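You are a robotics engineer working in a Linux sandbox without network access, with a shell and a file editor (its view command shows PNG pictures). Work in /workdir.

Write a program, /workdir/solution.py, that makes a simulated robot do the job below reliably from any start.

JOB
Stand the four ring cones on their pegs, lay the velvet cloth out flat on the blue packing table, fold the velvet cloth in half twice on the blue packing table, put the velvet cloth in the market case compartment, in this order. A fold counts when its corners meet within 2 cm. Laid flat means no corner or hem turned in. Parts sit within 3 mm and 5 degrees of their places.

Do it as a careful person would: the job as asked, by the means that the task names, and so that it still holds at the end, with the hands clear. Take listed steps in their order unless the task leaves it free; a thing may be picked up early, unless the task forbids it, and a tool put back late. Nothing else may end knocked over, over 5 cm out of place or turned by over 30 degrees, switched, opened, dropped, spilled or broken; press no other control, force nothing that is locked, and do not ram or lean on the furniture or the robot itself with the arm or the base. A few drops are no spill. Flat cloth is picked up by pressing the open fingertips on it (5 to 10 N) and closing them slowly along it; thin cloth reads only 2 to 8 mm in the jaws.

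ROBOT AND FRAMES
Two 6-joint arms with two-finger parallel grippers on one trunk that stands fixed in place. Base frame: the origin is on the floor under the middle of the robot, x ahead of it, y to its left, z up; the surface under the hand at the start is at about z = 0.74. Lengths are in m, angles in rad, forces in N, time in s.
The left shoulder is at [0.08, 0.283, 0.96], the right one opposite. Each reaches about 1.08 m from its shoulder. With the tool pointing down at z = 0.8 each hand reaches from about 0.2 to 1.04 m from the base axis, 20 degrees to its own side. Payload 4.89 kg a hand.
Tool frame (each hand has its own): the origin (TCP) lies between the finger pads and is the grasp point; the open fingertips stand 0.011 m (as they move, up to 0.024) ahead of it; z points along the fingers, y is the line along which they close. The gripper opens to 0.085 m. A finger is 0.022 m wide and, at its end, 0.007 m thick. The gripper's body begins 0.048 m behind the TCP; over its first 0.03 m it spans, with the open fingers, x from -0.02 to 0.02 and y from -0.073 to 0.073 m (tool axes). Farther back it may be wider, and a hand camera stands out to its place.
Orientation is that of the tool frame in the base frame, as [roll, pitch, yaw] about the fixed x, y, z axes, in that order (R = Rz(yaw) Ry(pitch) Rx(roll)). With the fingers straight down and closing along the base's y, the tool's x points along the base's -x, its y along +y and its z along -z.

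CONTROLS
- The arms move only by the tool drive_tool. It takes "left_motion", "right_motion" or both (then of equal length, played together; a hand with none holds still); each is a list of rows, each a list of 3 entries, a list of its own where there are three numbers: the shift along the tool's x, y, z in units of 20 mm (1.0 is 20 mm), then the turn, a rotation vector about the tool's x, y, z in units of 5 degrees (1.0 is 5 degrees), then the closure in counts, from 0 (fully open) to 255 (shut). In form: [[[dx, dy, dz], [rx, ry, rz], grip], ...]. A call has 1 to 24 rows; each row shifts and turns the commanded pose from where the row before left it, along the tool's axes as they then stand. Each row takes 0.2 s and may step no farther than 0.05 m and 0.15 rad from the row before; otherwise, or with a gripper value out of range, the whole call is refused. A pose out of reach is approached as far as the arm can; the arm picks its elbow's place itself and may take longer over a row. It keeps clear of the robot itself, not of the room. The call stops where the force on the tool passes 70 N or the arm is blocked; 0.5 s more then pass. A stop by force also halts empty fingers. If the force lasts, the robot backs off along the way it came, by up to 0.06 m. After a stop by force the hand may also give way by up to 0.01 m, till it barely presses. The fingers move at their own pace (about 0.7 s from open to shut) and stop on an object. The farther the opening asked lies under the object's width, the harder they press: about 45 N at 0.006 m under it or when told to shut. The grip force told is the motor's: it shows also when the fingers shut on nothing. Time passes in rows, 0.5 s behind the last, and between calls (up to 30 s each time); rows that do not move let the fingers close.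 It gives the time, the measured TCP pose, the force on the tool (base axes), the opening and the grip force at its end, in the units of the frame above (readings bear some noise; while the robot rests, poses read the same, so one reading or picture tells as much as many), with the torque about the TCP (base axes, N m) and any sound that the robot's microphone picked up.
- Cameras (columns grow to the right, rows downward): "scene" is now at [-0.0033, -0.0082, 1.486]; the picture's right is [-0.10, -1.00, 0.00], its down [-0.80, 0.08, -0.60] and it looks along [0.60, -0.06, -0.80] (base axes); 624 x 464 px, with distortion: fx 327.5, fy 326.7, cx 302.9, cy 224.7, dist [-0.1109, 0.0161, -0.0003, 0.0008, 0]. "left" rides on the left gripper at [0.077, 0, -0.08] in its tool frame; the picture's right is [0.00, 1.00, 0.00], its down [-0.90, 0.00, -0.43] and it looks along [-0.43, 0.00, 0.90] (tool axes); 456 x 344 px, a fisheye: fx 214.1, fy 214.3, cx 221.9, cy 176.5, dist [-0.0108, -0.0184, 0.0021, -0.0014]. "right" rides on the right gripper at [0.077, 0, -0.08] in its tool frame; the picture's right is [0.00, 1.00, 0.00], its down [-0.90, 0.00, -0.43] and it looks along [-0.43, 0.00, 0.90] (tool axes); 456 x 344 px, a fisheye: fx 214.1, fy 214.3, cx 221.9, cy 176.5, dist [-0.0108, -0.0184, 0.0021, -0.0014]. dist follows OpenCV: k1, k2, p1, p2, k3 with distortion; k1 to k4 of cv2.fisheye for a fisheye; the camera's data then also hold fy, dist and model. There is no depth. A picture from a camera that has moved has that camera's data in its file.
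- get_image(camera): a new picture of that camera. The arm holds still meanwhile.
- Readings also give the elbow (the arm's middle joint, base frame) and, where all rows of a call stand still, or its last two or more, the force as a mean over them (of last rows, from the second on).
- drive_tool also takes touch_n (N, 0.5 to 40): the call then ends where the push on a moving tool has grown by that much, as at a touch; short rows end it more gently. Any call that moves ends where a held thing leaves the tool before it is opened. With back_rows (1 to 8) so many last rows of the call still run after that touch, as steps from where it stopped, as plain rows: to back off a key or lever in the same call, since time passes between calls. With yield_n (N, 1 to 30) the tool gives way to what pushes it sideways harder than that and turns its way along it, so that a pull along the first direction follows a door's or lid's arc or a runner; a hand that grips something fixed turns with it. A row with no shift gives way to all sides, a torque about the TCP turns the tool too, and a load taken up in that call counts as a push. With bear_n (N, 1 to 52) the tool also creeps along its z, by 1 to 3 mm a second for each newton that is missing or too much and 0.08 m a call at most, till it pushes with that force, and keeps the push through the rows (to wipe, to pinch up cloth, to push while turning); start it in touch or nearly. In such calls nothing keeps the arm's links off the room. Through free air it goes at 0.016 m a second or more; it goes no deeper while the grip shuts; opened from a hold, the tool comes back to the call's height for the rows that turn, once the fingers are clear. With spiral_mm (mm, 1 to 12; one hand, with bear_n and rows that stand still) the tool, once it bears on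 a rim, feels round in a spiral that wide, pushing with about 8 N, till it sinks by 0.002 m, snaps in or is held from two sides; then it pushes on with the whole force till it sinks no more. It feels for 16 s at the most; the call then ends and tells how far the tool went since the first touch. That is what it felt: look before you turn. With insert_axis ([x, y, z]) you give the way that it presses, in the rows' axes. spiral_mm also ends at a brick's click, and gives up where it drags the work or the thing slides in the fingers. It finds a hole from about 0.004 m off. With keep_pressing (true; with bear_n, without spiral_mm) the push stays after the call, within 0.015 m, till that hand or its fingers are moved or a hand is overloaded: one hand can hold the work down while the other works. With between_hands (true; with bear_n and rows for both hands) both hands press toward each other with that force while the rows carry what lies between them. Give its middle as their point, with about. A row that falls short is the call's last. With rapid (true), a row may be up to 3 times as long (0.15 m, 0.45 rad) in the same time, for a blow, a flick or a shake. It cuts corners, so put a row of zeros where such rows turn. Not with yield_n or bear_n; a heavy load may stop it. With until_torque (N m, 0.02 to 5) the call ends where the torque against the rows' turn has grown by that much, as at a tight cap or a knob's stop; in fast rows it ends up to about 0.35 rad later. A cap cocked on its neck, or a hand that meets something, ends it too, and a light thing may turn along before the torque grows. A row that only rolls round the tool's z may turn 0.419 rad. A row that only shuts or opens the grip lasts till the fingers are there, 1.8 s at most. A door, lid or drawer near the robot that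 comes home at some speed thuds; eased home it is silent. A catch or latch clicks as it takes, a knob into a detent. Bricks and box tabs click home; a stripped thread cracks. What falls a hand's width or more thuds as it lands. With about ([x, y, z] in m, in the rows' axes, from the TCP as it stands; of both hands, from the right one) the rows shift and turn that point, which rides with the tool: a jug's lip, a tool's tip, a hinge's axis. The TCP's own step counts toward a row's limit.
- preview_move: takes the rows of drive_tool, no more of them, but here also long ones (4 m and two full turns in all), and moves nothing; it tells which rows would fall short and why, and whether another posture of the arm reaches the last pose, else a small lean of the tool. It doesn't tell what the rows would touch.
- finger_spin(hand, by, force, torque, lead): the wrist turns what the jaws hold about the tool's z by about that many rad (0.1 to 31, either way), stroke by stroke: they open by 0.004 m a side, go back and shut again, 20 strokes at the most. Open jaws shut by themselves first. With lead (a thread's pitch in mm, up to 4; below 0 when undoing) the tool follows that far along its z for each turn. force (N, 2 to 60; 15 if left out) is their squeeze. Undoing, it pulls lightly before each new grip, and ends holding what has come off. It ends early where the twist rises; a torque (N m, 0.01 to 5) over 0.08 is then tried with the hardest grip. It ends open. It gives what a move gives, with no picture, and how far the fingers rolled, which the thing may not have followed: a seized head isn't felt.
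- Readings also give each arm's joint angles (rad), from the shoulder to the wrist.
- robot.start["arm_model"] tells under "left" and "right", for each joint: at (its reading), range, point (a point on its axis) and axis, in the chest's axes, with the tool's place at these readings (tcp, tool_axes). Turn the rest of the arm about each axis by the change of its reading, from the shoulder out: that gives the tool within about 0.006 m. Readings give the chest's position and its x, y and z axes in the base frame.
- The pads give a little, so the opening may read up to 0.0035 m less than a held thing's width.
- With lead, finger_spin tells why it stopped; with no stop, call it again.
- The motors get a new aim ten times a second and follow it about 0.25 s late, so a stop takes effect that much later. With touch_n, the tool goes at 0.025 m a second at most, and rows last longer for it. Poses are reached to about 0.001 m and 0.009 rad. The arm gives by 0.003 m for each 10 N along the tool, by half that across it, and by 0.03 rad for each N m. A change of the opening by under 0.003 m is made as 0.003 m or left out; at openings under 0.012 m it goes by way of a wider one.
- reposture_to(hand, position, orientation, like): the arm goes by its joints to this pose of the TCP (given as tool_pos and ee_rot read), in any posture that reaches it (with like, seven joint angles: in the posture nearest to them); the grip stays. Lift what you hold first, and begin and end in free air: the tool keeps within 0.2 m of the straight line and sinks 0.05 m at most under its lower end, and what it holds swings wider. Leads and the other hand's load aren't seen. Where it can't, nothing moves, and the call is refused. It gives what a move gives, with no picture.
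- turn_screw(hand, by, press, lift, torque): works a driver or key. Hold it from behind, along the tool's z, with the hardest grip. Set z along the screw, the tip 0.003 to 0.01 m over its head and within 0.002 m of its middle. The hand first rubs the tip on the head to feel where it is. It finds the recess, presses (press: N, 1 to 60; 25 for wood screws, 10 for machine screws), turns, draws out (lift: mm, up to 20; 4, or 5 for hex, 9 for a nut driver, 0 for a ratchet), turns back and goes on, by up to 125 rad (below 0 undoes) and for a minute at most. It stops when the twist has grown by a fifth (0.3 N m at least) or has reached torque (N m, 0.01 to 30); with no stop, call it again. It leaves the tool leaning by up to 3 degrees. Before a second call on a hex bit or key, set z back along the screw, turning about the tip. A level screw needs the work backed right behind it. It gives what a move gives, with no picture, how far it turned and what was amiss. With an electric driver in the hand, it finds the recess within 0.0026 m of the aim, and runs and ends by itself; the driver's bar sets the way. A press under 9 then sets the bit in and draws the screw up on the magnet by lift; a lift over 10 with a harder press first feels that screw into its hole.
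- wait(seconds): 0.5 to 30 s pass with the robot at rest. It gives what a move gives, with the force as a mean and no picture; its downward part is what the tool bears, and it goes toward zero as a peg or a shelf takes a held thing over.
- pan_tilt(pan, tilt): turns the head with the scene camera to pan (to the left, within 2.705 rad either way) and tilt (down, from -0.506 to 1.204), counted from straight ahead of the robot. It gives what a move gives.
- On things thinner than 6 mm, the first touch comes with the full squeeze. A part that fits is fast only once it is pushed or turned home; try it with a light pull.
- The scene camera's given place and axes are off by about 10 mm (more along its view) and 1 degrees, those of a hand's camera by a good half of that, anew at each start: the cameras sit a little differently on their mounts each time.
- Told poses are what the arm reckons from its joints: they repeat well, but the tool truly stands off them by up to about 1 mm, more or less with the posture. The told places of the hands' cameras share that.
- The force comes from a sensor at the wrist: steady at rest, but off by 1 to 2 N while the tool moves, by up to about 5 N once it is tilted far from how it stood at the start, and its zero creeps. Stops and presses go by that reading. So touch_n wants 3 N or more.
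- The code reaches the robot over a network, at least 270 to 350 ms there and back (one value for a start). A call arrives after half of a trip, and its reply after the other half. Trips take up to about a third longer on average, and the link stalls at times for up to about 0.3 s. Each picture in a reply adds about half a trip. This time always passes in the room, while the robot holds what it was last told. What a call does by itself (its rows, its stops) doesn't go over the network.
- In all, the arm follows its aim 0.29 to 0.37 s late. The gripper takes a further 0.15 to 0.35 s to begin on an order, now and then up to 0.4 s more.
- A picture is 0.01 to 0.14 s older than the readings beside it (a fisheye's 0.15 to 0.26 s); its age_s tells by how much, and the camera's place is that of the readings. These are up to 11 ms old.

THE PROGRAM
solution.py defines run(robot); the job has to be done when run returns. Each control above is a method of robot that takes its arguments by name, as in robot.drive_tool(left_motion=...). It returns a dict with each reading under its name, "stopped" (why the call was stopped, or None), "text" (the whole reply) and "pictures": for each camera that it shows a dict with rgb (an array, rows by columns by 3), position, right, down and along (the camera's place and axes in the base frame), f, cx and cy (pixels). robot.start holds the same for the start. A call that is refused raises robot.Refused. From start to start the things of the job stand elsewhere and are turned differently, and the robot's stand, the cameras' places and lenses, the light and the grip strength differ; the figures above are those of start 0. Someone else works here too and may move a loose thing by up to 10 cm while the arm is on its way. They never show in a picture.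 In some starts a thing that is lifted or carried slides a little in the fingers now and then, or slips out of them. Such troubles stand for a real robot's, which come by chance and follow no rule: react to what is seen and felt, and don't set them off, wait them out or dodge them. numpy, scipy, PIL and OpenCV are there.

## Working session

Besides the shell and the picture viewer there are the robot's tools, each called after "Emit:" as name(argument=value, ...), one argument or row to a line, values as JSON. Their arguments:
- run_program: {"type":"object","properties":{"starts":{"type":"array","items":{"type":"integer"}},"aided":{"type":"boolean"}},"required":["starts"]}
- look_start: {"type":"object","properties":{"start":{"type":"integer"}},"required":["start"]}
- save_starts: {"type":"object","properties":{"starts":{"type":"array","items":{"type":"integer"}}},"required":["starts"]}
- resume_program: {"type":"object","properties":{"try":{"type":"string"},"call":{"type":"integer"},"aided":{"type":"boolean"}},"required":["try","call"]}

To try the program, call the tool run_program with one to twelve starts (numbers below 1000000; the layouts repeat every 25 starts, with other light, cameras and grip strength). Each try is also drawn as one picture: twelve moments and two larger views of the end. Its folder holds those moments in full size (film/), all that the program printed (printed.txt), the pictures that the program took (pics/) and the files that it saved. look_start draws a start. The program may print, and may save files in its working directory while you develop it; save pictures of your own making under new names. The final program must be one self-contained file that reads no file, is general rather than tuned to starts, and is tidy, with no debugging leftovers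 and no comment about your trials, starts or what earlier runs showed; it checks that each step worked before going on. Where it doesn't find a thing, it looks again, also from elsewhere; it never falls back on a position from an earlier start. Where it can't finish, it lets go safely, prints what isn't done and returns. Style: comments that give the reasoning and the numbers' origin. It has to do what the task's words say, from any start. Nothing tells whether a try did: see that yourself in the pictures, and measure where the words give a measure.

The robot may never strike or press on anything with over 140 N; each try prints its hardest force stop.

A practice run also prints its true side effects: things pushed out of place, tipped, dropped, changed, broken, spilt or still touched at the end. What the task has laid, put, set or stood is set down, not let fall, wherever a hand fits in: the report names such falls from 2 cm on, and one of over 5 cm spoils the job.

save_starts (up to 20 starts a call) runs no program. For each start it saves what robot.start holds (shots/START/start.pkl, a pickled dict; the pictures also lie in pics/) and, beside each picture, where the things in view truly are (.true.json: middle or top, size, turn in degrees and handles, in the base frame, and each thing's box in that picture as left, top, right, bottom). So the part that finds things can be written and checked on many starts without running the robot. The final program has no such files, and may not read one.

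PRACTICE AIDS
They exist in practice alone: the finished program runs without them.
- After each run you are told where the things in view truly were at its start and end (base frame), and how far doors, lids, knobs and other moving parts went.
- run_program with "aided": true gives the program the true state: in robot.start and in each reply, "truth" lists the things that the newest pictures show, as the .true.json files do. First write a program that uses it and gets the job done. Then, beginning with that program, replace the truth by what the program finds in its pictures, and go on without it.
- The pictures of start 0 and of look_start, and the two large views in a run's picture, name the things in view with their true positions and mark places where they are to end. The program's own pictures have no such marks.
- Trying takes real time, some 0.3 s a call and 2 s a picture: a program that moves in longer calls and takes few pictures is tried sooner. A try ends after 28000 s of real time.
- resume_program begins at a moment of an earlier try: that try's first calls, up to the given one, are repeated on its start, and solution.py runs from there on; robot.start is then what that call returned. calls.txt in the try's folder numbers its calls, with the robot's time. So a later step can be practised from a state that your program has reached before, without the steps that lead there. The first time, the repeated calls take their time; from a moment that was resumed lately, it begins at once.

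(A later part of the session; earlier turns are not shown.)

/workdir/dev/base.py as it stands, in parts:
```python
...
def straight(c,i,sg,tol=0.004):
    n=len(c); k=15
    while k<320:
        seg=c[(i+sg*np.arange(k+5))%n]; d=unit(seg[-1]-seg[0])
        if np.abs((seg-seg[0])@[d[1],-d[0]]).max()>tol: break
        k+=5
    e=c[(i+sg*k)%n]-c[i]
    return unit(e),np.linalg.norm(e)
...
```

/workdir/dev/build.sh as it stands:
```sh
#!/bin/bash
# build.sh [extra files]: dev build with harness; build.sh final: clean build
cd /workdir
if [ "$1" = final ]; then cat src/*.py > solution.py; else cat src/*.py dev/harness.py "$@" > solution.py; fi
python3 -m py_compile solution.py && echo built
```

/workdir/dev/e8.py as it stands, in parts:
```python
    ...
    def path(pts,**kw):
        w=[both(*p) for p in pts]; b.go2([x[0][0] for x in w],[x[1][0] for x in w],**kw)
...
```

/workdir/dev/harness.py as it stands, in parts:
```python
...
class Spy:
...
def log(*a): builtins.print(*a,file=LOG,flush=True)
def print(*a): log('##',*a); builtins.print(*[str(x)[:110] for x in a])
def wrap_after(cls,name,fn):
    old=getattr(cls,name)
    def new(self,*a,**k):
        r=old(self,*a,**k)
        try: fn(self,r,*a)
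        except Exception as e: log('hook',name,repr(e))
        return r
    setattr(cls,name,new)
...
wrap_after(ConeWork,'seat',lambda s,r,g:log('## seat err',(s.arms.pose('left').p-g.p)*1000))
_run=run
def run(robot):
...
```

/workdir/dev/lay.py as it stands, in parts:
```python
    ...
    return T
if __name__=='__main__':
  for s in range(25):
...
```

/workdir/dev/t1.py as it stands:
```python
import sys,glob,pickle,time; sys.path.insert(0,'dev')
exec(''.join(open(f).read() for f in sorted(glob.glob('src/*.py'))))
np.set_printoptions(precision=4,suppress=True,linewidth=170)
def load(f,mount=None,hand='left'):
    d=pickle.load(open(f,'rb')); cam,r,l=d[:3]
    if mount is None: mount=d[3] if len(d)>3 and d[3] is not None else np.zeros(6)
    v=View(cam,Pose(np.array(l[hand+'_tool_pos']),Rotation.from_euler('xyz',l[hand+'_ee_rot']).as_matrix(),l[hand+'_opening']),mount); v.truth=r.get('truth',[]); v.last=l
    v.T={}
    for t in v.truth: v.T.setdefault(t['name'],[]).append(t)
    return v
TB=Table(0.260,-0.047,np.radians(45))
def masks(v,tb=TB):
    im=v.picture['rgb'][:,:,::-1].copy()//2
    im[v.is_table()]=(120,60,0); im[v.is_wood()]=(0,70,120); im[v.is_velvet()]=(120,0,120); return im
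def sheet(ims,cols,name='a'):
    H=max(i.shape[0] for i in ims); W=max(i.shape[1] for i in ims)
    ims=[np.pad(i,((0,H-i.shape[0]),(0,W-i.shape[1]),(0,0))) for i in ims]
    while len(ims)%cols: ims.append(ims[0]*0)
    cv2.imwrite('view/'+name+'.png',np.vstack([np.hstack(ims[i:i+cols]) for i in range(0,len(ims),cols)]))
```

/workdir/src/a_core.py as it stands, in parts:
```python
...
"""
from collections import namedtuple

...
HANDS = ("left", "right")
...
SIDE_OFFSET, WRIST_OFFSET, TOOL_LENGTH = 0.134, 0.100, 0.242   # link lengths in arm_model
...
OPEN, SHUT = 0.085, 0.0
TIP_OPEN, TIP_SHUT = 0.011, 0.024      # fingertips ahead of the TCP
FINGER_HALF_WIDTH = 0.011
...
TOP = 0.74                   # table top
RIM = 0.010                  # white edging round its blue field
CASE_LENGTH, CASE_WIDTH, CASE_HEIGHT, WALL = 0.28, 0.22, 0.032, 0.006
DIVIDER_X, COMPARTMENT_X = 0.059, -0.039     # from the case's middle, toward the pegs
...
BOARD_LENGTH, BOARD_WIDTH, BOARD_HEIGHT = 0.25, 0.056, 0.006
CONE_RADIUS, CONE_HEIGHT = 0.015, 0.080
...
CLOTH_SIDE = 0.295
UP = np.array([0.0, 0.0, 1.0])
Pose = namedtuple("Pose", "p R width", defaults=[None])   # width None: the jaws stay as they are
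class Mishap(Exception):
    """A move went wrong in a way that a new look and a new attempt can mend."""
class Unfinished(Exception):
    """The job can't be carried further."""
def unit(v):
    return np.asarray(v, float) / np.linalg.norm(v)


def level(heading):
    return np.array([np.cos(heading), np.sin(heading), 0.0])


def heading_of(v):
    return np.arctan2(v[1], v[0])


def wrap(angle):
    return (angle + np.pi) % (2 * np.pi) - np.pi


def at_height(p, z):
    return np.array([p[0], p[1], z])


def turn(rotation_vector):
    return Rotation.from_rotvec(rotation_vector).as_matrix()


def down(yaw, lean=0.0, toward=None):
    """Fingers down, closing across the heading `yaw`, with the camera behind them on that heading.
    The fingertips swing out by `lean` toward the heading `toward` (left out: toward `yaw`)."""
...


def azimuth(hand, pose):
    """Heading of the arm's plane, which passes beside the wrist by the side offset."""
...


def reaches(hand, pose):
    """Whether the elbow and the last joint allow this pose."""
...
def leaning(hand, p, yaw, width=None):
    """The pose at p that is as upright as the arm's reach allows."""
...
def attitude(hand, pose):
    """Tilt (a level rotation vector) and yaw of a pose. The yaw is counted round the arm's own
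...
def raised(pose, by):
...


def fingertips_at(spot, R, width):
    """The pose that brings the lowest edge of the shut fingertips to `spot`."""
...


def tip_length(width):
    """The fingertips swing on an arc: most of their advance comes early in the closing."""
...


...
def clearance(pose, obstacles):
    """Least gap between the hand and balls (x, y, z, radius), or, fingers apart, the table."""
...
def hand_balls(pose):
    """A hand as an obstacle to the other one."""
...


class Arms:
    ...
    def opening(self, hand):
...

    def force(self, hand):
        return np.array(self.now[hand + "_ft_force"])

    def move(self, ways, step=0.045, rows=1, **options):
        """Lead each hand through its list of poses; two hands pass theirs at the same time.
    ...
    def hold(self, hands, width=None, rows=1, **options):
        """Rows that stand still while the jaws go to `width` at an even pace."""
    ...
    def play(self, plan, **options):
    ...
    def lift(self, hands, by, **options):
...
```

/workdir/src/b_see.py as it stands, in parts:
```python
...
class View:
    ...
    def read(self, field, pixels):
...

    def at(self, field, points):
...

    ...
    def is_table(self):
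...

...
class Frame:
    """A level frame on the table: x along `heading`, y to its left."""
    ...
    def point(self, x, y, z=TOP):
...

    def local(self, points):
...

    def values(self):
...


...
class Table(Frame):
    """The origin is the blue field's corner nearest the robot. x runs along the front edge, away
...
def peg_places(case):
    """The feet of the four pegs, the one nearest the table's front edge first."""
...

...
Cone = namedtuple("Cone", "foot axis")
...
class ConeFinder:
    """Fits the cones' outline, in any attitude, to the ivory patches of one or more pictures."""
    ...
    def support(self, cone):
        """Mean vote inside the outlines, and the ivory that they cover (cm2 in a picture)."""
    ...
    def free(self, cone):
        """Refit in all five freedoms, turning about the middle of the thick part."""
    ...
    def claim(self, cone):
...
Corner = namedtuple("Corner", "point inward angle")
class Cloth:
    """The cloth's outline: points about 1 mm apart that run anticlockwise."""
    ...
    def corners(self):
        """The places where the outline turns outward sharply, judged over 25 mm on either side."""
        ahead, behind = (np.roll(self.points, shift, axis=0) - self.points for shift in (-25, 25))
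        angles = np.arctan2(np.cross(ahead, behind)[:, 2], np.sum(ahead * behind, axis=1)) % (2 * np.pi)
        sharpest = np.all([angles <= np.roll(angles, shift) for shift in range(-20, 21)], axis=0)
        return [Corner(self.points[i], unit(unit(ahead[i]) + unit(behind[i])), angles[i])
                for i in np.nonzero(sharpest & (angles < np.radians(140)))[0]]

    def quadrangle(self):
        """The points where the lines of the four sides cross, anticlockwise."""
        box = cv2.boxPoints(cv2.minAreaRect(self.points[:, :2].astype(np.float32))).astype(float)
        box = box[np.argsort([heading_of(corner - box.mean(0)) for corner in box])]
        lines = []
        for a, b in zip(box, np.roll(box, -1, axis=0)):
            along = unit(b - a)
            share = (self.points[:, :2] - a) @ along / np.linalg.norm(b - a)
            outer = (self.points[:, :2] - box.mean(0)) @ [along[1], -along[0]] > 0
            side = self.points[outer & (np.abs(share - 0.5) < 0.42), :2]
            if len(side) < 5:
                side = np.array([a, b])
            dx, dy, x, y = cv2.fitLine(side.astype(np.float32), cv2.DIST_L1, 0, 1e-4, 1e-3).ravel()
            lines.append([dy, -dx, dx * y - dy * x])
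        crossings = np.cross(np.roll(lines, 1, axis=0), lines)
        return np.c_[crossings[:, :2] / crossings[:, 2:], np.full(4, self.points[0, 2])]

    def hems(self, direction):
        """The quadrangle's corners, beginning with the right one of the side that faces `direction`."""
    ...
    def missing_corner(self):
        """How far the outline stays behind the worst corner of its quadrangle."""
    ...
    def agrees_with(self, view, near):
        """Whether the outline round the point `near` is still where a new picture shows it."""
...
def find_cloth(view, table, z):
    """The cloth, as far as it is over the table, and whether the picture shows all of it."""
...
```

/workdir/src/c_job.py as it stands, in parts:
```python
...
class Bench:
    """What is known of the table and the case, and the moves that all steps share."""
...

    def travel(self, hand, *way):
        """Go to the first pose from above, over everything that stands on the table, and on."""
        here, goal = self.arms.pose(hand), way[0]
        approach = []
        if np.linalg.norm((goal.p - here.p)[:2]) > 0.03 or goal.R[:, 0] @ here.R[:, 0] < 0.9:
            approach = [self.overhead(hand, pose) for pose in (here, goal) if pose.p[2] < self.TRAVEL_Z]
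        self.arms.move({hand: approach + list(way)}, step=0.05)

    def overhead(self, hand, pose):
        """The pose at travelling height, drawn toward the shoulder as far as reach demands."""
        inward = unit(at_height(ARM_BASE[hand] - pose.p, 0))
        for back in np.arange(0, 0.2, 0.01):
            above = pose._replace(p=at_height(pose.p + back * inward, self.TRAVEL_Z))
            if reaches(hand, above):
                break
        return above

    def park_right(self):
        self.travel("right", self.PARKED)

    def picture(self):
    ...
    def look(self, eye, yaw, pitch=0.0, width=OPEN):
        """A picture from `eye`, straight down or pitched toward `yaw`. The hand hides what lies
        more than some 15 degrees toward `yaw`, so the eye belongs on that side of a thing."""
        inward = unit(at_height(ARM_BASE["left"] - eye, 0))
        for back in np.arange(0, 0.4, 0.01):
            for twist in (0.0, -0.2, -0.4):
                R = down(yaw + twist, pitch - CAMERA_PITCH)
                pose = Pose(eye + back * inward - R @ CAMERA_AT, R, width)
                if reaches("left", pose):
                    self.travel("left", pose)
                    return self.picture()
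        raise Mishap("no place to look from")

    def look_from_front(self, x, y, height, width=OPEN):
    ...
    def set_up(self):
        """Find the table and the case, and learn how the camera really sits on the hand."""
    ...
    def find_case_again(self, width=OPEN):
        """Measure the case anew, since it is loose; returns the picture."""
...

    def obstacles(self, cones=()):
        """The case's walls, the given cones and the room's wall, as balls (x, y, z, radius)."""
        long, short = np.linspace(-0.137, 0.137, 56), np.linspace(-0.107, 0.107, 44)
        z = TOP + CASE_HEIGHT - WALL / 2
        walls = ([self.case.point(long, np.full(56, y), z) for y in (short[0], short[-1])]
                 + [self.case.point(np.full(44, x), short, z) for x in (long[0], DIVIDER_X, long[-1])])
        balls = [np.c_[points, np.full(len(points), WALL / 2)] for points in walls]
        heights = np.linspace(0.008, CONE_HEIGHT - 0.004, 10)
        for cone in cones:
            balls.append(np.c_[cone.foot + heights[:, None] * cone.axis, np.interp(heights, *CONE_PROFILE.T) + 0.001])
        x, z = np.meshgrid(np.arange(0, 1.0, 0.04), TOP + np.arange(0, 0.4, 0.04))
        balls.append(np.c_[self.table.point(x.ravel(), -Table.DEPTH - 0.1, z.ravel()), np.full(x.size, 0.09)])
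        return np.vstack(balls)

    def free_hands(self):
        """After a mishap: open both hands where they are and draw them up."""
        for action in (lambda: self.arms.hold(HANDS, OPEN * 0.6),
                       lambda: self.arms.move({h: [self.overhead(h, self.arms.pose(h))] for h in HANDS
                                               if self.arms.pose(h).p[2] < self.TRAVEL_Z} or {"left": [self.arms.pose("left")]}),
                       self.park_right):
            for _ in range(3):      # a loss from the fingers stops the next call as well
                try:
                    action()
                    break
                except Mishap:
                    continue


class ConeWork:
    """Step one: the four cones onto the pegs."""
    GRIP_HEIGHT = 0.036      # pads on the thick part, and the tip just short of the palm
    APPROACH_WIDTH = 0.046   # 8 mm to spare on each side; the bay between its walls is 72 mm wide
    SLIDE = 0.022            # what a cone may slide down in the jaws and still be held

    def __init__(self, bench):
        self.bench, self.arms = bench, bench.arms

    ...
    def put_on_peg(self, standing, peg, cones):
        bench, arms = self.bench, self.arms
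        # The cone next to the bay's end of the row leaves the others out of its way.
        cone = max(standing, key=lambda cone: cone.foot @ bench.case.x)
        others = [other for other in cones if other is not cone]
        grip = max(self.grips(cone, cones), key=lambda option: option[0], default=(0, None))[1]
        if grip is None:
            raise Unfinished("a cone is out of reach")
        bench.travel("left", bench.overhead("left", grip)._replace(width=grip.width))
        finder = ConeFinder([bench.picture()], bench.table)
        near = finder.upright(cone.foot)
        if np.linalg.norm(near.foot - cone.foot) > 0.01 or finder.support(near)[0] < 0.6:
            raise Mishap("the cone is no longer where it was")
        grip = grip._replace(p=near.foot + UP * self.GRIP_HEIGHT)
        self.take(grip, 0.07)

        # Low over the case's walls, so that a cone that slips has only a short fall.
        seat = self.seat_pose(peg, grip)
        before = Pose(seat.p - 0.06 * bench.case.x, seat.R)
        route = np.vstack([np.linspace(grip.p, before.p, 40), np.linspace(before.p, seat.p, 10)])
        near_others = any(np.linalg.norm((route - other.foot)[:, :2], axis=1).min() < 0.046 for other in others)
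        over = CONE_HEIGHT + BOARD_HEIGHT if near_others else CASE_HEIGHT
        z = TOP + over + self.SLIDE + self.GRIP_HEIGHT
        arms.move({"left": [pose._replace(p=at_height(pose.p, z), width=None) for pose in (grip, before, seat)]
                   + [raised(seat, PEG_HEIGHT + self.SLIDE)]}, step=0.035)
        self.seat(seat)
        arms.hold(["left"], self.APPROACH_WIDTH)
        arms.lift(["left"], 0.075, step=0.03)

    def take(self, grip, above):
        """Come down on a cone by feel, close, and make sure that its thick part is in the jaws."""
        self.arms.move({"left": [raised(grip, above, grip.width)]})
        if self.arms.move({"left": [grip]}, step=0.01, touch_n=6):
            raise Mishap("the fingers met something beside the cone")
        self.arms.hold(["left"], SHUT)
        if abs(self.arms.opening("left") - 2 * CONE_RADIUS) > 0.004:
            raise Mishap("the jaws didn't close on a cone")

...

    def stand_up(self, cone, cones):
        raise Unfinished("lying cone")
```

View /workdir/view/a.png

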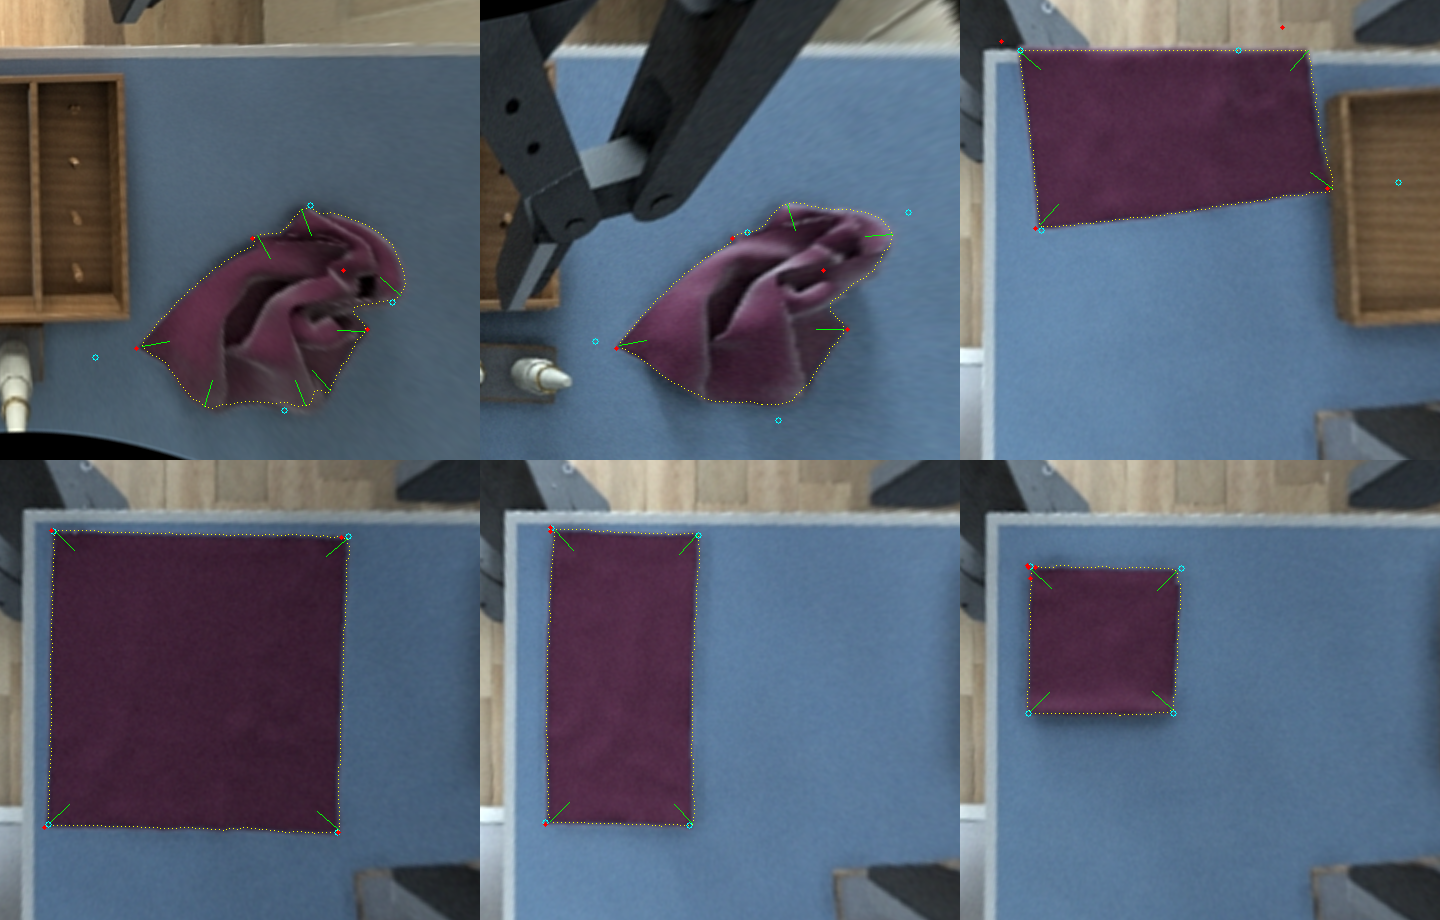

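```bash
cd /workdir; python3 - <<'EOF'
p='src/b_see.py'; s=open(p).read()
s=s.replace('''            outer = (self.points[:, :2] - box.mean(0)) @ [along[1], -along[0]] > 0
            side = self.points[outer & (np.abs(share - 0.5) < 0.42), :2]
''','''            facing = self.outward[:, :2] @ [along[1], -along[0]] > 0.7
            side = self.points[facing & (np.abs(share - 0.5) < 0.42), :2]
''')
s=s.replace('judged over 25 mm on either side','judged over 18 mm on either side').replace('for shift in (-25, 25))','for shift in (-18, 18))').replace('range(-20, 21)','range(-15, 16)')
open(p,'w').write(s)

p='src/c_job.py'; s=open(p).read()
a=s.index('    def travel(self'); b=s.index('    def overhead(')
s=s[:a]+'''    def travel(self, **goals):
        """Bring hands to their poses; all but a small step goes over what stands on the table."""
        here = {hand: self.arms.pose(hand) for hand in goals}
        ways = {hand: [goal] for hand, goal in goals.items()}
        if any(np.linalg.norm((goal.p - here[hand].p)[:2]) > 0.03 or goal.R[:, 0] @ here[hand].R[:, 0] < 0.9
               for hand, goal in goals.items()):
            for poses in (goals, here):
                if any(pose.p[2] < self.TRAVEL_Z for pose in poses.values()):
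                    ways = {hand: [self.overhead(hand, poses[hand])] + way for hand, way in ways.items()}
        self.arms.move(ways, step=0.05)

'''+s[b:]
s=s.replace('''p=at_height(pose.p + back * inward, self.TRAVEL_Z))''','''p=at_height(pose.p + back * inward, max(pose.p[2], self.TRAVEL_Z)))''')
s=s.replace('self.travel("right", self.PARKED)','self.travel(right=self.PARKED)').replace('self.travel("left", pose)','self.travel(left=pose)')
s=s.replace('bench.travel("left", bench.overhead("left", grip)._replace(width=grip.width))','bench.travel(left=bench.overhead("left", grip))')
s=s.replace('raised(grip, above, grip.width)','raised(grip, above)')
a=s.index('    def obstacles('); 
s=s[:a]+'''    def seated_cones(self):
        return [Cone(peg, UP) for peg in peg_places(self.case)]

    def near_wall(self):
        """How far along the table the case begins."""
        return self.table.local(self.case.point(-CASE_LENGTH / 2, np.array([-1, 1]) * CASE_WIDTH / 2))[:, 0].min()

    def slide_case(self, goal):
        """Slide the case along the table till it begins at `goal`. Both open fingertips bear on its
        end wall, from outside or from inside, and so keep it from turning."""
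        for _ in range(4):
            shift = goal - self.near_wall()
            if abs(shift) < 0.008:
                return
            way = np.sign(shift) * self.table.x
            face = -CASE_LENGTH / 2 + (-FINGER_HALF_WIDTH if shift > 0 else WALL + FINGER_HALF_WIDTH)
            touch = self.case.point(face, 0, TOP + CASE_HEIGHT / 2 + TIP_OPEN)
            start, end = (Pose(touch + way * along, down(self.case.heading), OPEN) for along in (-0.012, abs(shift)))
            self.travel(left=raised(start, 0.045))
            if self.arms.move({"left": [start]}, step=0.01, touch_n=6) is None:
                self.arms.move({"left": [end]}, step=0.012)
                self.arms.move({"left": [end._replace(p=end.p - 0.01 * way)]})
                self.case = Frame(*(self.case.origin + abs(shift) * way)[:2], self.case.heading)
            self.find_case_again()
        raise Mishap("the case didn't slide to its place")

    def find_board(self):
        for x, y in ((0.4, -0.22), (0.25, -0.2), (0.55, -0.25)):
            board = find_board(self.look_from_front(x, y, 0.33), self.table)
            if board:
                return board
        return None

    def slide_board(self, board, shift):
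        """Take the board's near end by its edges and slide it; returns where it is then."""
        width = BOARD_WIDTH + 0.016
        grip = Pose(board.point(0.03 - BOARD_LENGTH / 2, 0, TOP + 0.001 + tip_length(BOARD_WIDTH)),
                    down(board.heading), width)
        self.travel(left=raised(grip, 0.03))
        if self.arms.move({"left": [grip]}, step=0.01, touch_n=5):
            raise Mishap("the fingers met something beside the board")
        self.arms.hold(["left"], SHUT)
        if abs(self.arms.opening("left") - BOARD_WIDTH) > 0.006:
            raise Mishap("the jaws didn't close on the board")
        self.arms.move({"left": [Pose(grip.p + shift, grip.R)]}, step=0.015)
        self.arms.hold(["left"], width)
        return Frame(*(board.origin + shift)[:2], board.heading)

'''+s[a:]
a=s.index('    def free_hands('); b=s.index('class ConeWork')
s=s[:a]+'''    def free_hands(self):
        """After a mishap: open both hands where they are and draw them up."""
        def draw_up():
            self.arms.move({hand: [self.overhead(hand, self.arms.pose(hand))] for hand in HANDS})

        def let_go():
            self.arms.play({hand: [(np.zeros(3), np.zeros(3), max(0.046, min(OPEN, self.arms.opening(hand) + 0.012)))]
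                            for hand in HANDS})

        for action in (let_go, draw_up, self.park_right):
            for _ in range(3):      # a loss from the fingers stops the next call as well
                try:
                    action()
                    break
                except Mishap:
                    continue


'''+s[b:]
a=s.index('    def stand_up(')
s=s[:a]+'''    def lying_grips(self, cone, others):
        """Grips across a fallen cone that have room, each with the angle by which it leans over the
        cone's tip. The camera is on the tip's side, so it comes out on top when the cone is raised."""
        obstacles = self.bench.obstacles([other for other in others if other is not cone])
        for lean in np.radians([35, 30, 25, 0, -20]):
            for flip in ([0.0] if lean > 0 else [0.0, np.pi]):
                toward = heading_of(-cone.axis)
                for along in (0.022, 0.028, 0.016):
                    p = cone.foot + along * cone.axis
                    R = down(toward + flip, lean, toward)
                    tip = tip_length(2 * CONE_RADIUS) * np.cos(lean) + FINGER_HALF_WIDTH * abs(np.sin(lean))
                    pose = Pose(p + UP * (tip + 0.002 - CONE_RADIUS), R, self.APPROACH_WIDTH)
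                    if all(reaches("left", raised(pose, up)) for up in (0.0, 0.06)):
                        yield lean, min(clearance(raised(pose, up), obstacles) for up in (0.0, 0.02, 0.04)), pose

    def free_spots(self, cones):
        """Bare places on the near part of the table, those with the most room first."""
        bench = self.bench
        spots = bench.table.point(*np.meshgrid(np.arange(0.07, 0.3, 0.02), np.arange(-0.4, -0.09, 0.03))).reshape(-1, 3)
        view = bench.look_from_front(0.2, -0.08, 0.33)
        rings = [r * level(a) for a in np.radians(np.arange(0, 360, 20)) for r in (0.02, 0.04, 0.06)]
        bare = view.at(view.is_table(), spots[:, None] + np.array(rings)).mean(1) > 0.97
        return spots[bare]

    def stand_up(self, cone, cones):
        """Take a fallen cone with the hand leaning over its tip, and turn it upright over a bare
        place. If there is no room to lean, only lay it down there, and take it anew."""
        bench, arms = self.bench, self.arms
        spots = self.free_spots(cones)
        above = Pose(at_height(cone.foot + 0.02 * cone.axis, bench.TRAVEL_Z), down(heading_of(-cone.axis)))
        cone = self.look_closely(cone, cones)
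        options = list(self.lying_grips(cone, cones))
        if not options:
            raise Unfinished("a fallen cone is out of reach")
        lean, _, grip = max(options, key=lambda option: min(option[1], 0.001) + 0.001 * option[0])
        obstacles = bench.obstacles([other for other in cones if np.linalg.norm(other.foot - cone.foot) > 0.02])
        # The last 8 degrees are left to the cone, which rights itself from 20.
        rise = np.radians(82) - np.arcsin(cone.axis[2]) if lean > 0 else -np.arcsin(cone.axis[2])
        raise_tip = turn(unit(np.cross(cone.axis, UP)) * rise)
        best = None
        for spot in spots:
            for heading in np.radians(np.arange(0, 360, 15)):
                Q = turn(UP * (heading - heading_of(cone.axis))) @ raise_tip
                foot = spot + UP * (0.002 if lean > 0 else CONE_RADIUS) - (lean <= 0) * 0.03 * level(heading)
                pose = Pose(foot + Q @ (grip.p - cone.foot), Q @ grip.R, self.APPROACH_WIDTH)
                # Leaning across the arm's plane keeps the wrist's joints off the table; the hand
                # stays on the side away from the other arm.
                outward = level(azimuth("left", pose))
                score = (min(clearance(pose, obstacles), 0.02) - 0.02 * abs(level(heading) @ outward)
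                         + 0.01 * level(heading) @ bench.table.x
                         - 0.03 * np.linalg.norm(bench.table.local(spot) - [0.12, -0.25]))
                if (best is None or score > best[0]) and reaches("left", pose) and reaches("left", raised(pose, 0.12)):
                    best = score, pose
        if best is None:
            raise Unfinished("there is no room to stand a fallen cone up")
        place = best[1]._replace(width=None)
        bench.travel(left=bench.overhead("left", grip))
        self.take(grip, 0.05)
        z = TOP + BOARD_HEIGHT + CONE_HEIGHT + 0.05
        arms.move({"left": [Pose(at_height(grip.p, z), grip.R), Pose(at_height(place.p, z), place.R),
                            raised(place, 0.025)]}, step=0.035)
        arms.move({"left": [raised(place, -0.006)]}, step=0.005, touch_n=3)
        arms.hold(["left"], 0.06, rows=4)
        here = arms.pose("left")
        arms.move({"left": [Pose(here.p - 0.05 * here.R[:, 2] + 0.02 * UP, here.R)]}, step=0.02)

    def look_closely(self, cone, cones):
        """A fallen cone's place from two near views; one alone can't tell its height."""
        x, y = self.bench.table.local(cone.foot + 0.03 * cone.axis)
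        views = [self.bench.look_from_front(x + side, y + 0.02, 0.22) for side in (0.05, -0.05)]
        finder = ConeFinder(views, self.bench.table)
        for other in cones:
            if other is not cone:
                finder.claim(other)
        near = finder.free(finder.free(cone))
        if finder.support(near)[0] < 0.5:
            raise Mishap("the fallen cone is no longer where it was")
        return near
'''
s=s.replace('''        above = Pose(at_height(cone.foot + 0.02 * cone.axis, bench.TRAVEL_Z), down(heading_of(-cone.axis)))
        cone = self.look_closely(cone, cones)
        options = list(self.lying_grips(cone, cones))
''','''        others = [other for other in cones if other is not cone]
        cone = self.look_closely(cone, others)
        obstacles = bench.obstacles(others)
        options = list(self.lying_grips(cone, obstacles))
''').replace('''        obstacles = bench.obstacles([other for other in cones if np.linalg.norm(other.foot - cone.foot) > 0.02])
''','').replace('''    def lying_grips(self, cone, others):''','''    def lying_grips(self, cone, obstacles):''').replace('''on top when the cone is raised."""
        obstacles = self.bench.obstacles([other for other in others if other is not cone])
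''','''on top when the cone is raised."""
''').replace('def look_closely(self, cone, cones)','def look_closely(self, cone, others)').replace('''        for other in cones:
            if other is not cone:
                finder.claim(other)
        near''','''        for other in others:
            finder.claim(other)
        near''').replace('self.free_spots(cones)','self.free_spots()').replace('def free_spots(self, cones)','def free_spots(self)').replace('"""Bare places on the near part of the table, those with the most room first."""','"""Bare places on the near part of the table."""')
open(p,'w').write(s)
EOF
cat > src/d_cloth.py <<'EOF'


class ClothWork:
    """Steps two to four: lay the cloth out, fold it twice, put it into the compartment.

    All of it is done in the table's near corner, the only part that both hands reach well. The case
    and the cones' board are slid aside for that, and back afterwards. The table's two edges do the
    smoothing: cloth that hangs over an edge and is drawn on over it comes to lie straight."""
    PRESS = 7                      # within the 5 to 10 N that pick up cloth
    LAYER = 0.003                  # height that each layer adds
    FLAT_AT = (0.162, -0.168)      # middle of the laid-out cloth, 15 and 20 mm inside the edges
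    NEEDS = 0.315                  # table length for draping it; 0.1 more gives the hands room
    # At a corner both fingertips just land on the cloth, so that they take no other layer with it.
    CORNER_INSIDE, CORNER_WIDTH = 0.027, 0.046

    def __init__(self, bench):
        self.bench, self.arms, self.table = bench, bench.arms, bench.table
        self.seen = None
        self.case_home = self.board_home = None

    def run(self):
        self.case_home = self.bench.near_wall()
        self.lay_flat()
        self.fold(self.table.y, 1)
        self.fold(-self.table.x, 2)
        self.tidy()
        self.stow()

    def find(self, layers=1, aside=0.0):
        """The cloth's whole outline: from above its last place, else from farther off."""
        for wide in ((0.55, 0.0), (0.2, 0.0), (0.55, -0.2), (0.75, 0.0), (0.2, -0.2)):
            for near in (True, False):
                if near and self.seen is None:
                    continue
                place = (*wide, 0.42)
                if near:
                    x, y = self.table.local(self.seen.points).T
                    place = ((x.min() + x.max()) / 2 + aside, y.max() - 0.03, 0.33)
                view = self.bench.look_from_front(*place)
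                self.seen, whole = find_cloth(view, self.table, TOP + layers * self.LAYER)
                if whole and near:
                    return self.seen
        raise Unfinished("the cloth wasn't found")

    def lay_flat(self):
        for _ in range(14):
            try:
                cloth = self.find()
                if self.table.local(cloth.points)[:, 1].max() > RIM / 2:
                    self.draw_on()
                elif self.lies_as(cloth, CLOTH_SIDE, CLOTH_SIDE):
                    return
                else:
                    self.drape(cloth)
            except Mishap as mishap:
                print("laying out, trying again:", mishap)
                self.bench.free_hands()
        raise Unfinished("the cloth isn't laid flat")

    def lies_as(self, cloth, length, width):
        """Whether the outline is that rectangle along the table, with no corner turned in."""
        corners = cloth.hems(self.table.y)
        sides = np.linalg.norm(np.roll(corners, -1, axis=0) - corners, axis=1)
        return (np.abs(sides - [length, width] * 2).max() < 0.014 and cloth.missing_corner() < 0.009
                and cloth.area > 0.93 * length * width)

    def free_corners(self, cloth):
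        """Two corners that may share a hem, the one for the left hand first. A bump of the heap
        looks like a corner too, but moves against the table when seen from elsewhere."""
        other = self.find(aside=0.2 if self.table.local(cloth.middle)[0] < 0.45 else -0.2).corners()
        scored = []
        for corner in cloth.corners():
            moved = min((np.linalg.norm(corner.point - twin.point) for twin in other), default=1.0)
            scored.append((abs(corner.angle - np.pi / 2) + min(1.0, moved / 0.012) ** 2, corner))
        pairs = []
        for (doubt, left), (other_doubt, right) in itertools.permutations(scored, 2):
            span = np.linalg.norm(left.point - right.point)
            if 0.15 < span < CLOTH_SIDE + 0.01 and (left.point - right.point) @ level(1.2) > 0:
                pairs.append((doubt + other_doubt - 2 * span, left, right))
        return [pair[1:] for pair in sorted(pairs, key=lambda pair: pair[0])]

    def corner_pinch(self, hand, corner, obstacles):
        """The best pose for pinching a corner, or None. The hand leans only about the line of its
        jaws, so that both fingertips press; closing along the corner's diagonal is the cleanest."""
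        spot = at_height(corner.point + self.CORNER_INSIDE * corner.inward, TOP)
        options = []
        for yaw in np.radians(np.arange(0, 360, 6)):
            for lean in np.arange(0, 0.7, 0.03):
                pose = fingertips_at(spot, down(yaw, lean), self.CORNER_WIDTH)
                if reaches(hand, pose) and reaches(hand, raised(pose, 0.06)):
                    room = min(clearance(raised(pose, up), obstacles) for up in (0.002, 0.05))
                    if room > 0 and self.bench.off_the_wall(hand, pose):
                        turned = abs(wrap(yaw - azimuth(hand, pose)))
                        options.append((40 * min(room, 0.015) + 0.3 * abs(pose.R[:, 1] @ corner.inward)
                                        - lean - 0.1 * turned, pose))
                    break
        return max(options, key=lambda option: option[0])[1] if options else None

    def pinch(self, cloth, poses, rows):
        """Press both hands on the cloth and close them. Quick fingers would pull it askew."""
        bench, arms = self.bench, self.arms
        bench.travel(**{hand: raised(pose, 0.06) for hand, pose in poses.items()})
        if not cloth.agrees_with(bench.picture(), poses["left"].p):
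            raise Mishap("the cloth is no longer where it was")
        arms.move({hand: [raised(pose, 0.004)] for hand, pose in poses.items()}, step=0.02)
        arms.hold(HANDS, rows=8, bear_n=self.PRESS)
        arms.hold(HANDS, 0.011, rows=rows, bear_n=self.PRESS)
        arms.hold(HANDS, SHUT, rows=2)       # shutting under the press would give a weak grip
        if min(arms.opening(hand) for hand in HANDS) < 0.0012:
            raise Mishap("a hand has no cloth")

    def pair(self):
        """The middle between the hands, and the way from the right hand to the left."""
        left, right = (self.arms.pose(hand).p for hand in HANDS)
        return (left + right) / 2, at_height(left - right, 0)

    def carry(self, across, way, **options):
        """Lead the hands' middle through the points of `way`, as one body whose line from the right
        hand to the left lies along `across`."""
        middle, span = self.pair()
        Q = turn(UP * wrap(heading_of(across) - heading_of(span)))
        poses = {hand: self.arms.pose(hand) for hand in HANDS}
        self.arms.move({hand: [Pose(p + Q @ (pose.p - middle), Q @ pose.R) for p in way]
                        for hand, pose in poses.items()}, **options)

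    def drape(self, cloth):
        """Lift the cloth by two corners so that it hangs open, and lay it over the front edge. The
        pinched corners are let go beyond the edge, where they fall open by themselves."""
        bench, arms, table = self.bench, self.arms, self.table
        if bench.near_wall() < self.NEEDS - 0.008:
            bench.slide_case(self.NEEDS)
            cloth = self.find()
        obstacles = bench.obstacles(bench.seated_cones())
        for corners in self.free_corners(cloth):
            left = self.corner_pinch("left", corners[0], obstacles)
            right = left and self.corner_pinch("right", corners[1], np.vstack([obstacles, hand_balls(left)]))
            if right:
                break
        else:
            raise Mishap("no two corners are within reach")
        self.pinch(cloth, {"left": left, "right": right}, 4)

        middle, span = self.pair()
        yaws = {hand: attitude(hand, arms.pose(hand))[2] for hand in HANDS}

        def held(p, across, spread):
            twist = wrap(heading_of(across) - heading_of(span))
            return [leaning(hand, p + side * spread / 2 * unit(across), yaws[hand] + twist)
                    for hand, side in zip(HANDS, (1, -1))]

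        def lead(pairs, **options):
            return arms.move(dict(zip(HANDS, zip(*pairs))), **options)

        # Each pinch takes 35 mm of the hem; 8 mm of slack keep the cloth from being pulled out.
        spread = CLOTH_SIDE - 2 * (self.CORNER_INSIDE + self.CORNER_WIDTH / 2) / np.sqrt(2) - 0.008
        start = min(np.linalg.norm(span), spread)
        over = table.point(self.FLAT_AT[0], -0.22, 1.13)      # the hanging cloth clears the cones
        toward = at_height(over - middle, 0)
        rise = [at_height(middle + min(1.0, drawn / np.linalg.norm(toward)) * toward, z)
                for drawn, z in ((0.012, 0.83), (0.07, 0.98), (0.17, 1.12))]
        lead([held(p, span, start) for p in rise], step=0.03)
        lead([held(rise[-1], span, spread)], step=0.004, touch_n=5)
        spread = np.linalg.norm(self.pair()[1])
        way = [over] + [table.point(self.FLAT_AT[0], y, z)
                        for y, z in ((-0.24, 1.03), (-0.21, 0.97), (-0.04, 0.82), (0.045, 0.77))]
        lead([held(p, table.x, spread) for p in way], step=0.03)
        arms.hold(HANDS, 0.05)
        arms.lift(HANDS, 0.1, step=0.03)
        bench.park_right()
        self.seen = Cloth(table.point([0.02, 0.3, 0.3, 0.02, 0.02], [-0.2, -0.2, 0.0, 0.0, -0.2]))

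    def make_room(self):
        bench = self.bench
        bench.slide_case(self.NEEDS + 0.12)
        board = bench.find_board()
        if board is None:
            return
        ends = np.meshgrid(np.linspace(-1, 1, 26) * BOARD_LENGTH / 2, np.array([-1, 1]) * BOARD_WIDTH / 2)
        x, y = self.table.local(board.point(*ends)).reshape(-1, 2).T
        shift = self.NEEDS + 0.005 - x[y > self.FLAT_AT[1] - CLOTH_SIDE / 2 - 0.01].min(initial=1.0)
        if shift > 0:
            self.board_home = self.board_home or board
            bench.slide_board(board, (shift + 0.015) * self.table.x)

    def draw_on(self):
        """Two shut hands press on the rear corners and draw the hanging part onto the table."""
        bench, arms, table = self.bench, self.arms, self.table
        self.make_room()
        cloth = self.find()
        left, right = (cloth.points[np.argmax(cloth.points @ (side * table.x - table.y))] for side in (1, -1))
        across = unit(left - right)
        inward = 0.02 * np.cross(UP, across)
        heading = heading_of(across)
        poses = {"left": fingertips_at(left - 0.03 * across + inward, down(heading - np.pi / 2), SHUT),
                 "right": fingertips_at(right + 0.03 * across + inward, down(heading), SHUT)}
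        bench.travel(**{hand: raised(pose, 0.04) for hand, pose in poses.items()})
        arms.move({hand: [raised(pose, 0.002)] for hand, pose in poses.items()}, step=0.015)
        arms.hold(HANDS, rows=5, bear_n=4)
        goal = table.point(self.FLAT_AT[0], self.FLAT_AT[1] - CLOTH_SIDE / 2 + 0.02, self.pair()[0][2])
        self.carry(table.x, [goal], step=0.012, bear_n=4)
        arms.lift(HANDS, 0.05, step=0.02)
        bench.park_right()

    def across_pinch(self, cloth, away, share, inside, width):
        """Poses that pinch a ridge across the direction `away`, at `share` of the cloth's length
        counted from the side that faces it. The cameras point outward; hands that come close
        lean apart."""
        a, b, c, d = cloth.hems(away)
        left, right = a + share * (d - a), b + share * (c - b)
        across = unit(left - right)
        lean = 0.0 if np.linalg.norm(left - right) > 0.2 else np.radians(10)
        return {"left": fingertips_at(left - inside * across, down(heading_of(-across), lean), width),
                "right": fingertips_at(right + inside * across, down(heading_of(across), lean), width)}

    def fold(self, away, layers):
        """Lift the cloth along its middle line, so that the halves hang together; then hang it
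        beyond the table's edge that lies toward `away` and draw it back on."""
        bench, arms, table = self.bench, self.arms, self.table
        cloth = self.find(layers)
        # The lower half takes the outer way round the bend under the fingers, and falls short by a
        # quarter circle of the halves' thickness; so it is made that much longer.
        share = 0.5 - layers * self.LAYER * np.pi / 4 / CLOTH_SIDE
        self.pinch(cloth, self.across_pinch(cloth, away, share, 0.018 if layers == 1 else 0.008, 0.05), 2 + 4 * layers)
        middle, span = self.pair()
        self.carry(span, [middle + 0.03 * UP, middle + 0.155 * UP], step=0.02)
        edge = middle - away * ((middle - table.origin) @ away)
        way = [at_height(edge + beyond * away, z) for beyond, z in
               ((0.04, 0.915), (0.04, 0.785), (0.0, 0.775), (-0.18, 0.772 + 0.002 * (layers - 1)))]
        self.carry(np.cross(away, UP), way, step=0.02)
        self.let_go(-away)

    def let_go(self, onward):
        """Open, and brush the pinched ridge down with the finger that follows."""
        self.arms.hold(HANDS, 0.04)
        middle, span = self.pair()
        self.carry(span, [middle + 0.03 * onward + 0.01 * UP, middle + 0.03 * onward + 0.08 * UP], step=0.02)
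        self.bench.park_right()

    def tidy(self):
        bench = self.bench
        board = self.board_home and bench.find_board()
        if board:
            bench.slide_board(board, self.board_home.origin - board.origin)
        bench.find_case_again()
        bench.slide_case(self.case_home)

    def stow(self):
        """Lift the folded cloth by its last fold, where all layers hang together, and lay it into
        the compartment the same way up."""
        bench, arms, table = self.bench, self.arms, self.table
        cloth = self.find(4)
        held = 0.025
        self.pinch(cloth, self.across_pinch(cloth, -table.x, 1 - held / (CLOTH_SIDE / 2), 0.012, 0.044), 10)
        middle, span = self.pair()
        self.carry(span, [middle + shift * table.x + up * UP for shift, up in ((-0.005, 0.025), (-0.08, 0.11), (-0.08, 0.18))],
                   step=0.02)
        end = COMPARTMENT_X + CLOTH_SIDE / 4 - held
        way = [bench.case.point(end + x, 0, z) for x, z in ((-0.11, 0.945), (-0.11, 0.895), (-0.085, 0.86), (-0.01, 0.79), (0.0, 0.779))]
        self.carry(bench.case.y, way, step=0.02)
        arms.hold(HANDS, 0.044, rows=3)
        arms.lift(HANDS, 0.1, step=0.02)
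        bench.park_right()
        self.find(4)
EOF
python3 - <<'EOF'
p='/workdir/src/c_job.py'; s=open(p).read()
s=s.replace('''    def free_hands(''','''    def off_the_wall(self, hand, pose):
        """The right arm's forearm and elbow run 0.19 m outside its wrist, along the room's wall."""
        wrist = pose.p - TOOL_LENGTH * pose.R[:, 2]
        return hand == "left" or self.table.local(wrist)[1] > 0.19 - Table.DEPTH - RIM

    def free_hands(''')
open(p,'w').write(s)
p='/workdir/src/a_core.py'; s=open(p).read()
s=s.replace('from collections import','import itertools\nfrom collections import')
open(p,'w').write(s)
EOF
cat > src/z_run.py <<'EOF'


def run(robot):
    bench = Bench(robot)
    bench.set_up()
    ConeWork(bench).run()
    ClothWork(bench).run()
EOF
python3 - <<'EOF'
p='/workdir/dev/harness.py'; s=open(p).read()
a=s.index('_run=run')
s=s[:a]+'''def _own():
    t=SPY[0].T.get('velvet cloth')
    return (np.array(t[0]['own_corners']),t[0]) if t else (None,None)
def _cl(tag):
    def f(s,r,*a):
        o,t=_own(); extra=''
        if tag=='find':
            q=r.hems(s.table.y); extra='quad %s sides %s miss %.3f area %.4f pic %d'%(np.round(s.table.local(q)*1000).astype(int).tolist(),np.round(np.linalg.norm(np.roll(q,-1,0)-q,axis=1)*1000).astype(int).tolist(),r.missing_corner(),r.area,SPY[0].n-1)
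        if o is None: return log('##',tag,'call',SPY[0].calls,extra)
        q=np.round(np.c_[s.table.local(o),o[:,2]-TOP]*1000).astype(int)
        log('##',tag,'call',SPY[0].calls,'own',q.tolist(),'open',t['lies_open'],'top',t['top_z'],extra)
    return f
for n in ('find','pinch','drape','draw_on','fold','stow'): wrap_after(ClothWork,n,_cl(n))
wrap_after(ClothWork,'free_corners',lambda s,r,*a:log('## corners',[[(np.round(s.table.local(c.point),3).tolist(),round(np.degrees(c.angle))) for c in p] for p in r[:3]]))
wrap_after(ClothWork,'corner_pinch',lambda s,r,h,*a:log('## pinch pose',h,r and (s.table.local(r.p),np.degrees(attitude(h,r)))))
wrap_after(Bench,'find_board',lambda s,r:log('## board',r and (s.table.local(r.origin),np.degrees(r.heading)),[(s.table.local(np.array(t['centre'])),t['yaw']+180) for t in SPY[0].T.get('grey cone board',[])],'pic',SPY[0].n-1))
wrap_after(ConeWork,'run',lambda s,r:log('## CONES DONE call',SPY[0].calls,'t',s.arms.now['t']))
_run=run
def run(robot):
    import traceback
    SPY.append(Spy(robot)); t0=time.time()
    try: (globals().get('dev_run') or _run)(SPY[0])
    except Exception as e: log('## CRASH',traceback.format_exc()); builtins.print('CRASH',repr(e)[:80])
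    finally: log('## real',round(time.time()-t0),'t',SPY[0].last['t'])
'''
open(p,'w').write(s)
EOF
dev/build.sh
```

```text
built
```

```bash
cd /workdir; cat > dev/mock.py <<'EOF'
from t1 import *
class Mock:
    """kinematic stand-in: integrates rows, checks limits; no pictures"""
    def __init__(s):
        s.P={'left':Pose(np.array([0.5,0.35,1.01]),down(0),OPEN),'right':Pose(np.array([0.28,-0.27,1.05]),down(np.pi/4),OPEN)}; s.t=0; s.thick=0.003; s.start=s.reply(); s.n=0
    def reply(s):
        r=dict(stopped=None,text='',t=s.t)
        for h,p in s.P.items(): r[h+'_tool_pos']=p.p; r[h+'_ee_rot']=Rotation.from_matrix(p.R).as_euler('xyz'); r[h+'_opening']=max(p.width,s.thick); r[h+'_ft_force']=[0,0,0]
        return r
    def drive_tool(s,**kw):
        s.n+=1
        for h in HANDS:
            for d,r,g in kw.get(h+'_motion',[]):
                d=np.array(d)*0.02; r=np.radians(r)*5; assert np.linalg.norm(d)<0.0501 and np.linalg.norm(r)<0.1501,(d,r)
                p=s.P[h]; s.P[h]=p=Pose(p.p+p.R@d,p.R@turn(r),OPEN*(1-g/255))
                if not reaches(h,p): print('  no reach',s.n,h,TB.local(p.p),p.p[2],np.degrees(attitude(h,p)))
        s.t+=0.9+0.2*len(kw.get('left_motion') or kw.get('right_motion'))
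        return s.reply()
def poly(xy,z=TOP): xy=np.array(xy+xy[:1]); return Cloth(TB.point(xy[:,0],xy[:,1],z))
def bench(near=0.315):
    m=Mock(); b=Bench(m); b.table=TB; b.case=Frame(*TB.point(near+0.14,-0.14)[:2],TB.heading); b.picture=lambda:None; b.find_case_again=lambda *a:None; return m,b
if __name__=='__main__':
    m,b=bench(); Cloth.agrees_with=lambda *a:True
    A,B=[find_cloth(load('runs/'+f+'.pkl'),TB,TOP)[0] for f in ('018_start0/p05','018_start17/p06')]
    w=ClothWork(b); w.find=lambda *a,**k:B
    print([[(np.round(TB.local(c.point),3).tolist(),round(np.degrees(c.angle))) for c in p] for p in w.free_corners(A)[:3]])
    old=w.pinch
    def pinch(c,poses,rows): print({h:(TB.local(p.p),np.degrees(attitude(h,p))) for h,p in poses.items()}); old(c,poses,rows)
    w.pinch=pinch; t0=time.time(); w.drape(A); print('drape',m.t,time.time()-t0)
    b.find_board=lambda:Frame(*TB.point(0.37,-0.29)[:2],TB.heading); m.thick=0.056
    w.find=lambda *a,**k:w.seen; w.draw_on(); print('draw',m.t)
    w.find=lambda *a,**k:poly([[0.015,-0.315],[0.31,-0.315],[0.31,-0.02],[0.015,-0.02]]); print(w.lies_as(w.find(),.295,.295)); w.fold(TB.y,1); print('fold',m.t)
    w.find=lambda *a,**k:poly([[0.015,-0.18],[0.31,-0.18],[0.31,-0.035],[0.015,-0.035]]); w.fold(-TB.x,2); print('fold',m.t)
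    w.case_home=0.25; w.tidy()
    w.find=lambda *a,**k:poly([[0.035,-0.18],[0.18,-0.18],[0.18,-0.035],[0.035,-0.035]]); w.stow(); print('stow',m.t,m.n)
    c=ConeWork(b); m.thick=0.03; c.look_closely=lambda cone,o:cone; c.free_spots=lambda:TB.point(*np.meshgrid(np.arange(0.07,0.19,0.02),np.arange(-0.4,-0.09,0.03))).reshape(-1,3)
    oh=b.arms.hold
    def hold(h,*a,**k): p=b.arms.pose('left'); print('   hold',a,TB.local(p.p),round(p.p[2],3),np.degrees(attitude('left',p))); return oh(h,*a,**k)
    b.arms.hold=hold
    for x,y,hd,z in((0.4,-0.36,0.3,0.015),(0.35,-0.14,2,0.021),(0.4,-0.275,0.8,0.015)):
        t0=time.time(); k=Cone(TB.point(x,y,TOP+z),level(hd)); c.stand_up(k,[k]); print(time.time()-t0)
EOF
python3 dev/mock.py
```

```text
[[([0.815, -0.269], 109), ([0.593, -0.288], 97)], [([0.78, -0.332], 113), ([0.593, -0.288], 97)], [([0.757, -0.346], 111), ([0.593, -0.288], 97)]]Traceback (most recent call last):
  File "/workdir/dev/mock.py", line 29, in <module>
    w.pinch=pinch; t0=time.time(); w.drape(A); print('drape',m.t,time.time()-t0)
                                   ~~~~~~~^^^
  File "<string>", line 1242, in drape
t1.Mishap: no two corners are within reach
```

```bash
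cd /workdir; cat > /tmp/t.py <<'EOF'
import sys; sys.path.insert(0,'dev')
from mock import *
m,b=bench(); w=ClothWork(b); ob=b.obstacles(b.seated_cones())
for hand,c in (('left',Corner(TB.point(0.815,-0.269),-TB.x,1)),('right',Corner(TB.point(0.593,-0.288),level(np.radians(55)),1))):
    spot=c.point+0.027*c.inward
    for yaw in range(-60,100,8):
        for lean in np.arange(0,0.9,0.03):
            pose=fingertips_at(spot,down(np.radians(yaw),lean),0.046)
            if reaches(hand,pose):
                print(hand,yaw,round(lean,2),reaches(hand,raised(pose,0.06)),round(clearance(raised(pose,0.002),ob),4),b.off_the_wall(hand,pose)); break
EOF
python3 /tmp/t.py
```

```text
left -60 0.3 False 0.0366 True
left -52 0.27 False 0.0371 True
left -44 0.24 False 0.0375 True
left -36 0.24 True 0.0375 True
left -28 0.21 False 0.038 True
left -20 0.21 True 0.038 True
left -12 0.21 True 0.038 True
left -4 0.21 True 0.038 True
left 4 0.21 True 0.038 True
left 12 0.21 False 0.038 True
left 20 0.21 False 0.038 True
left 28 0.24 True 0.0375 True
left 36 0.27 True 0.0371 True
left 44 0.3 False 0.0366 True
left 52 0.36 False 0.0355 True
left 60 0.48 False 0.033 True
right 4 0.87 True -0.0073 True
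right 12 0.72 True -0.0069 True
right 20 0.66 True -0.006 True
right 28 0.63 True -0.003 True
right 36 0.6 True -0.0024 True
right 44 0.6 True -0.0042 True
right 52 0.63 True -0.0024 True
right 60 0.66 True -0.0027 True
right 68 0.75 True -0.002 False
```

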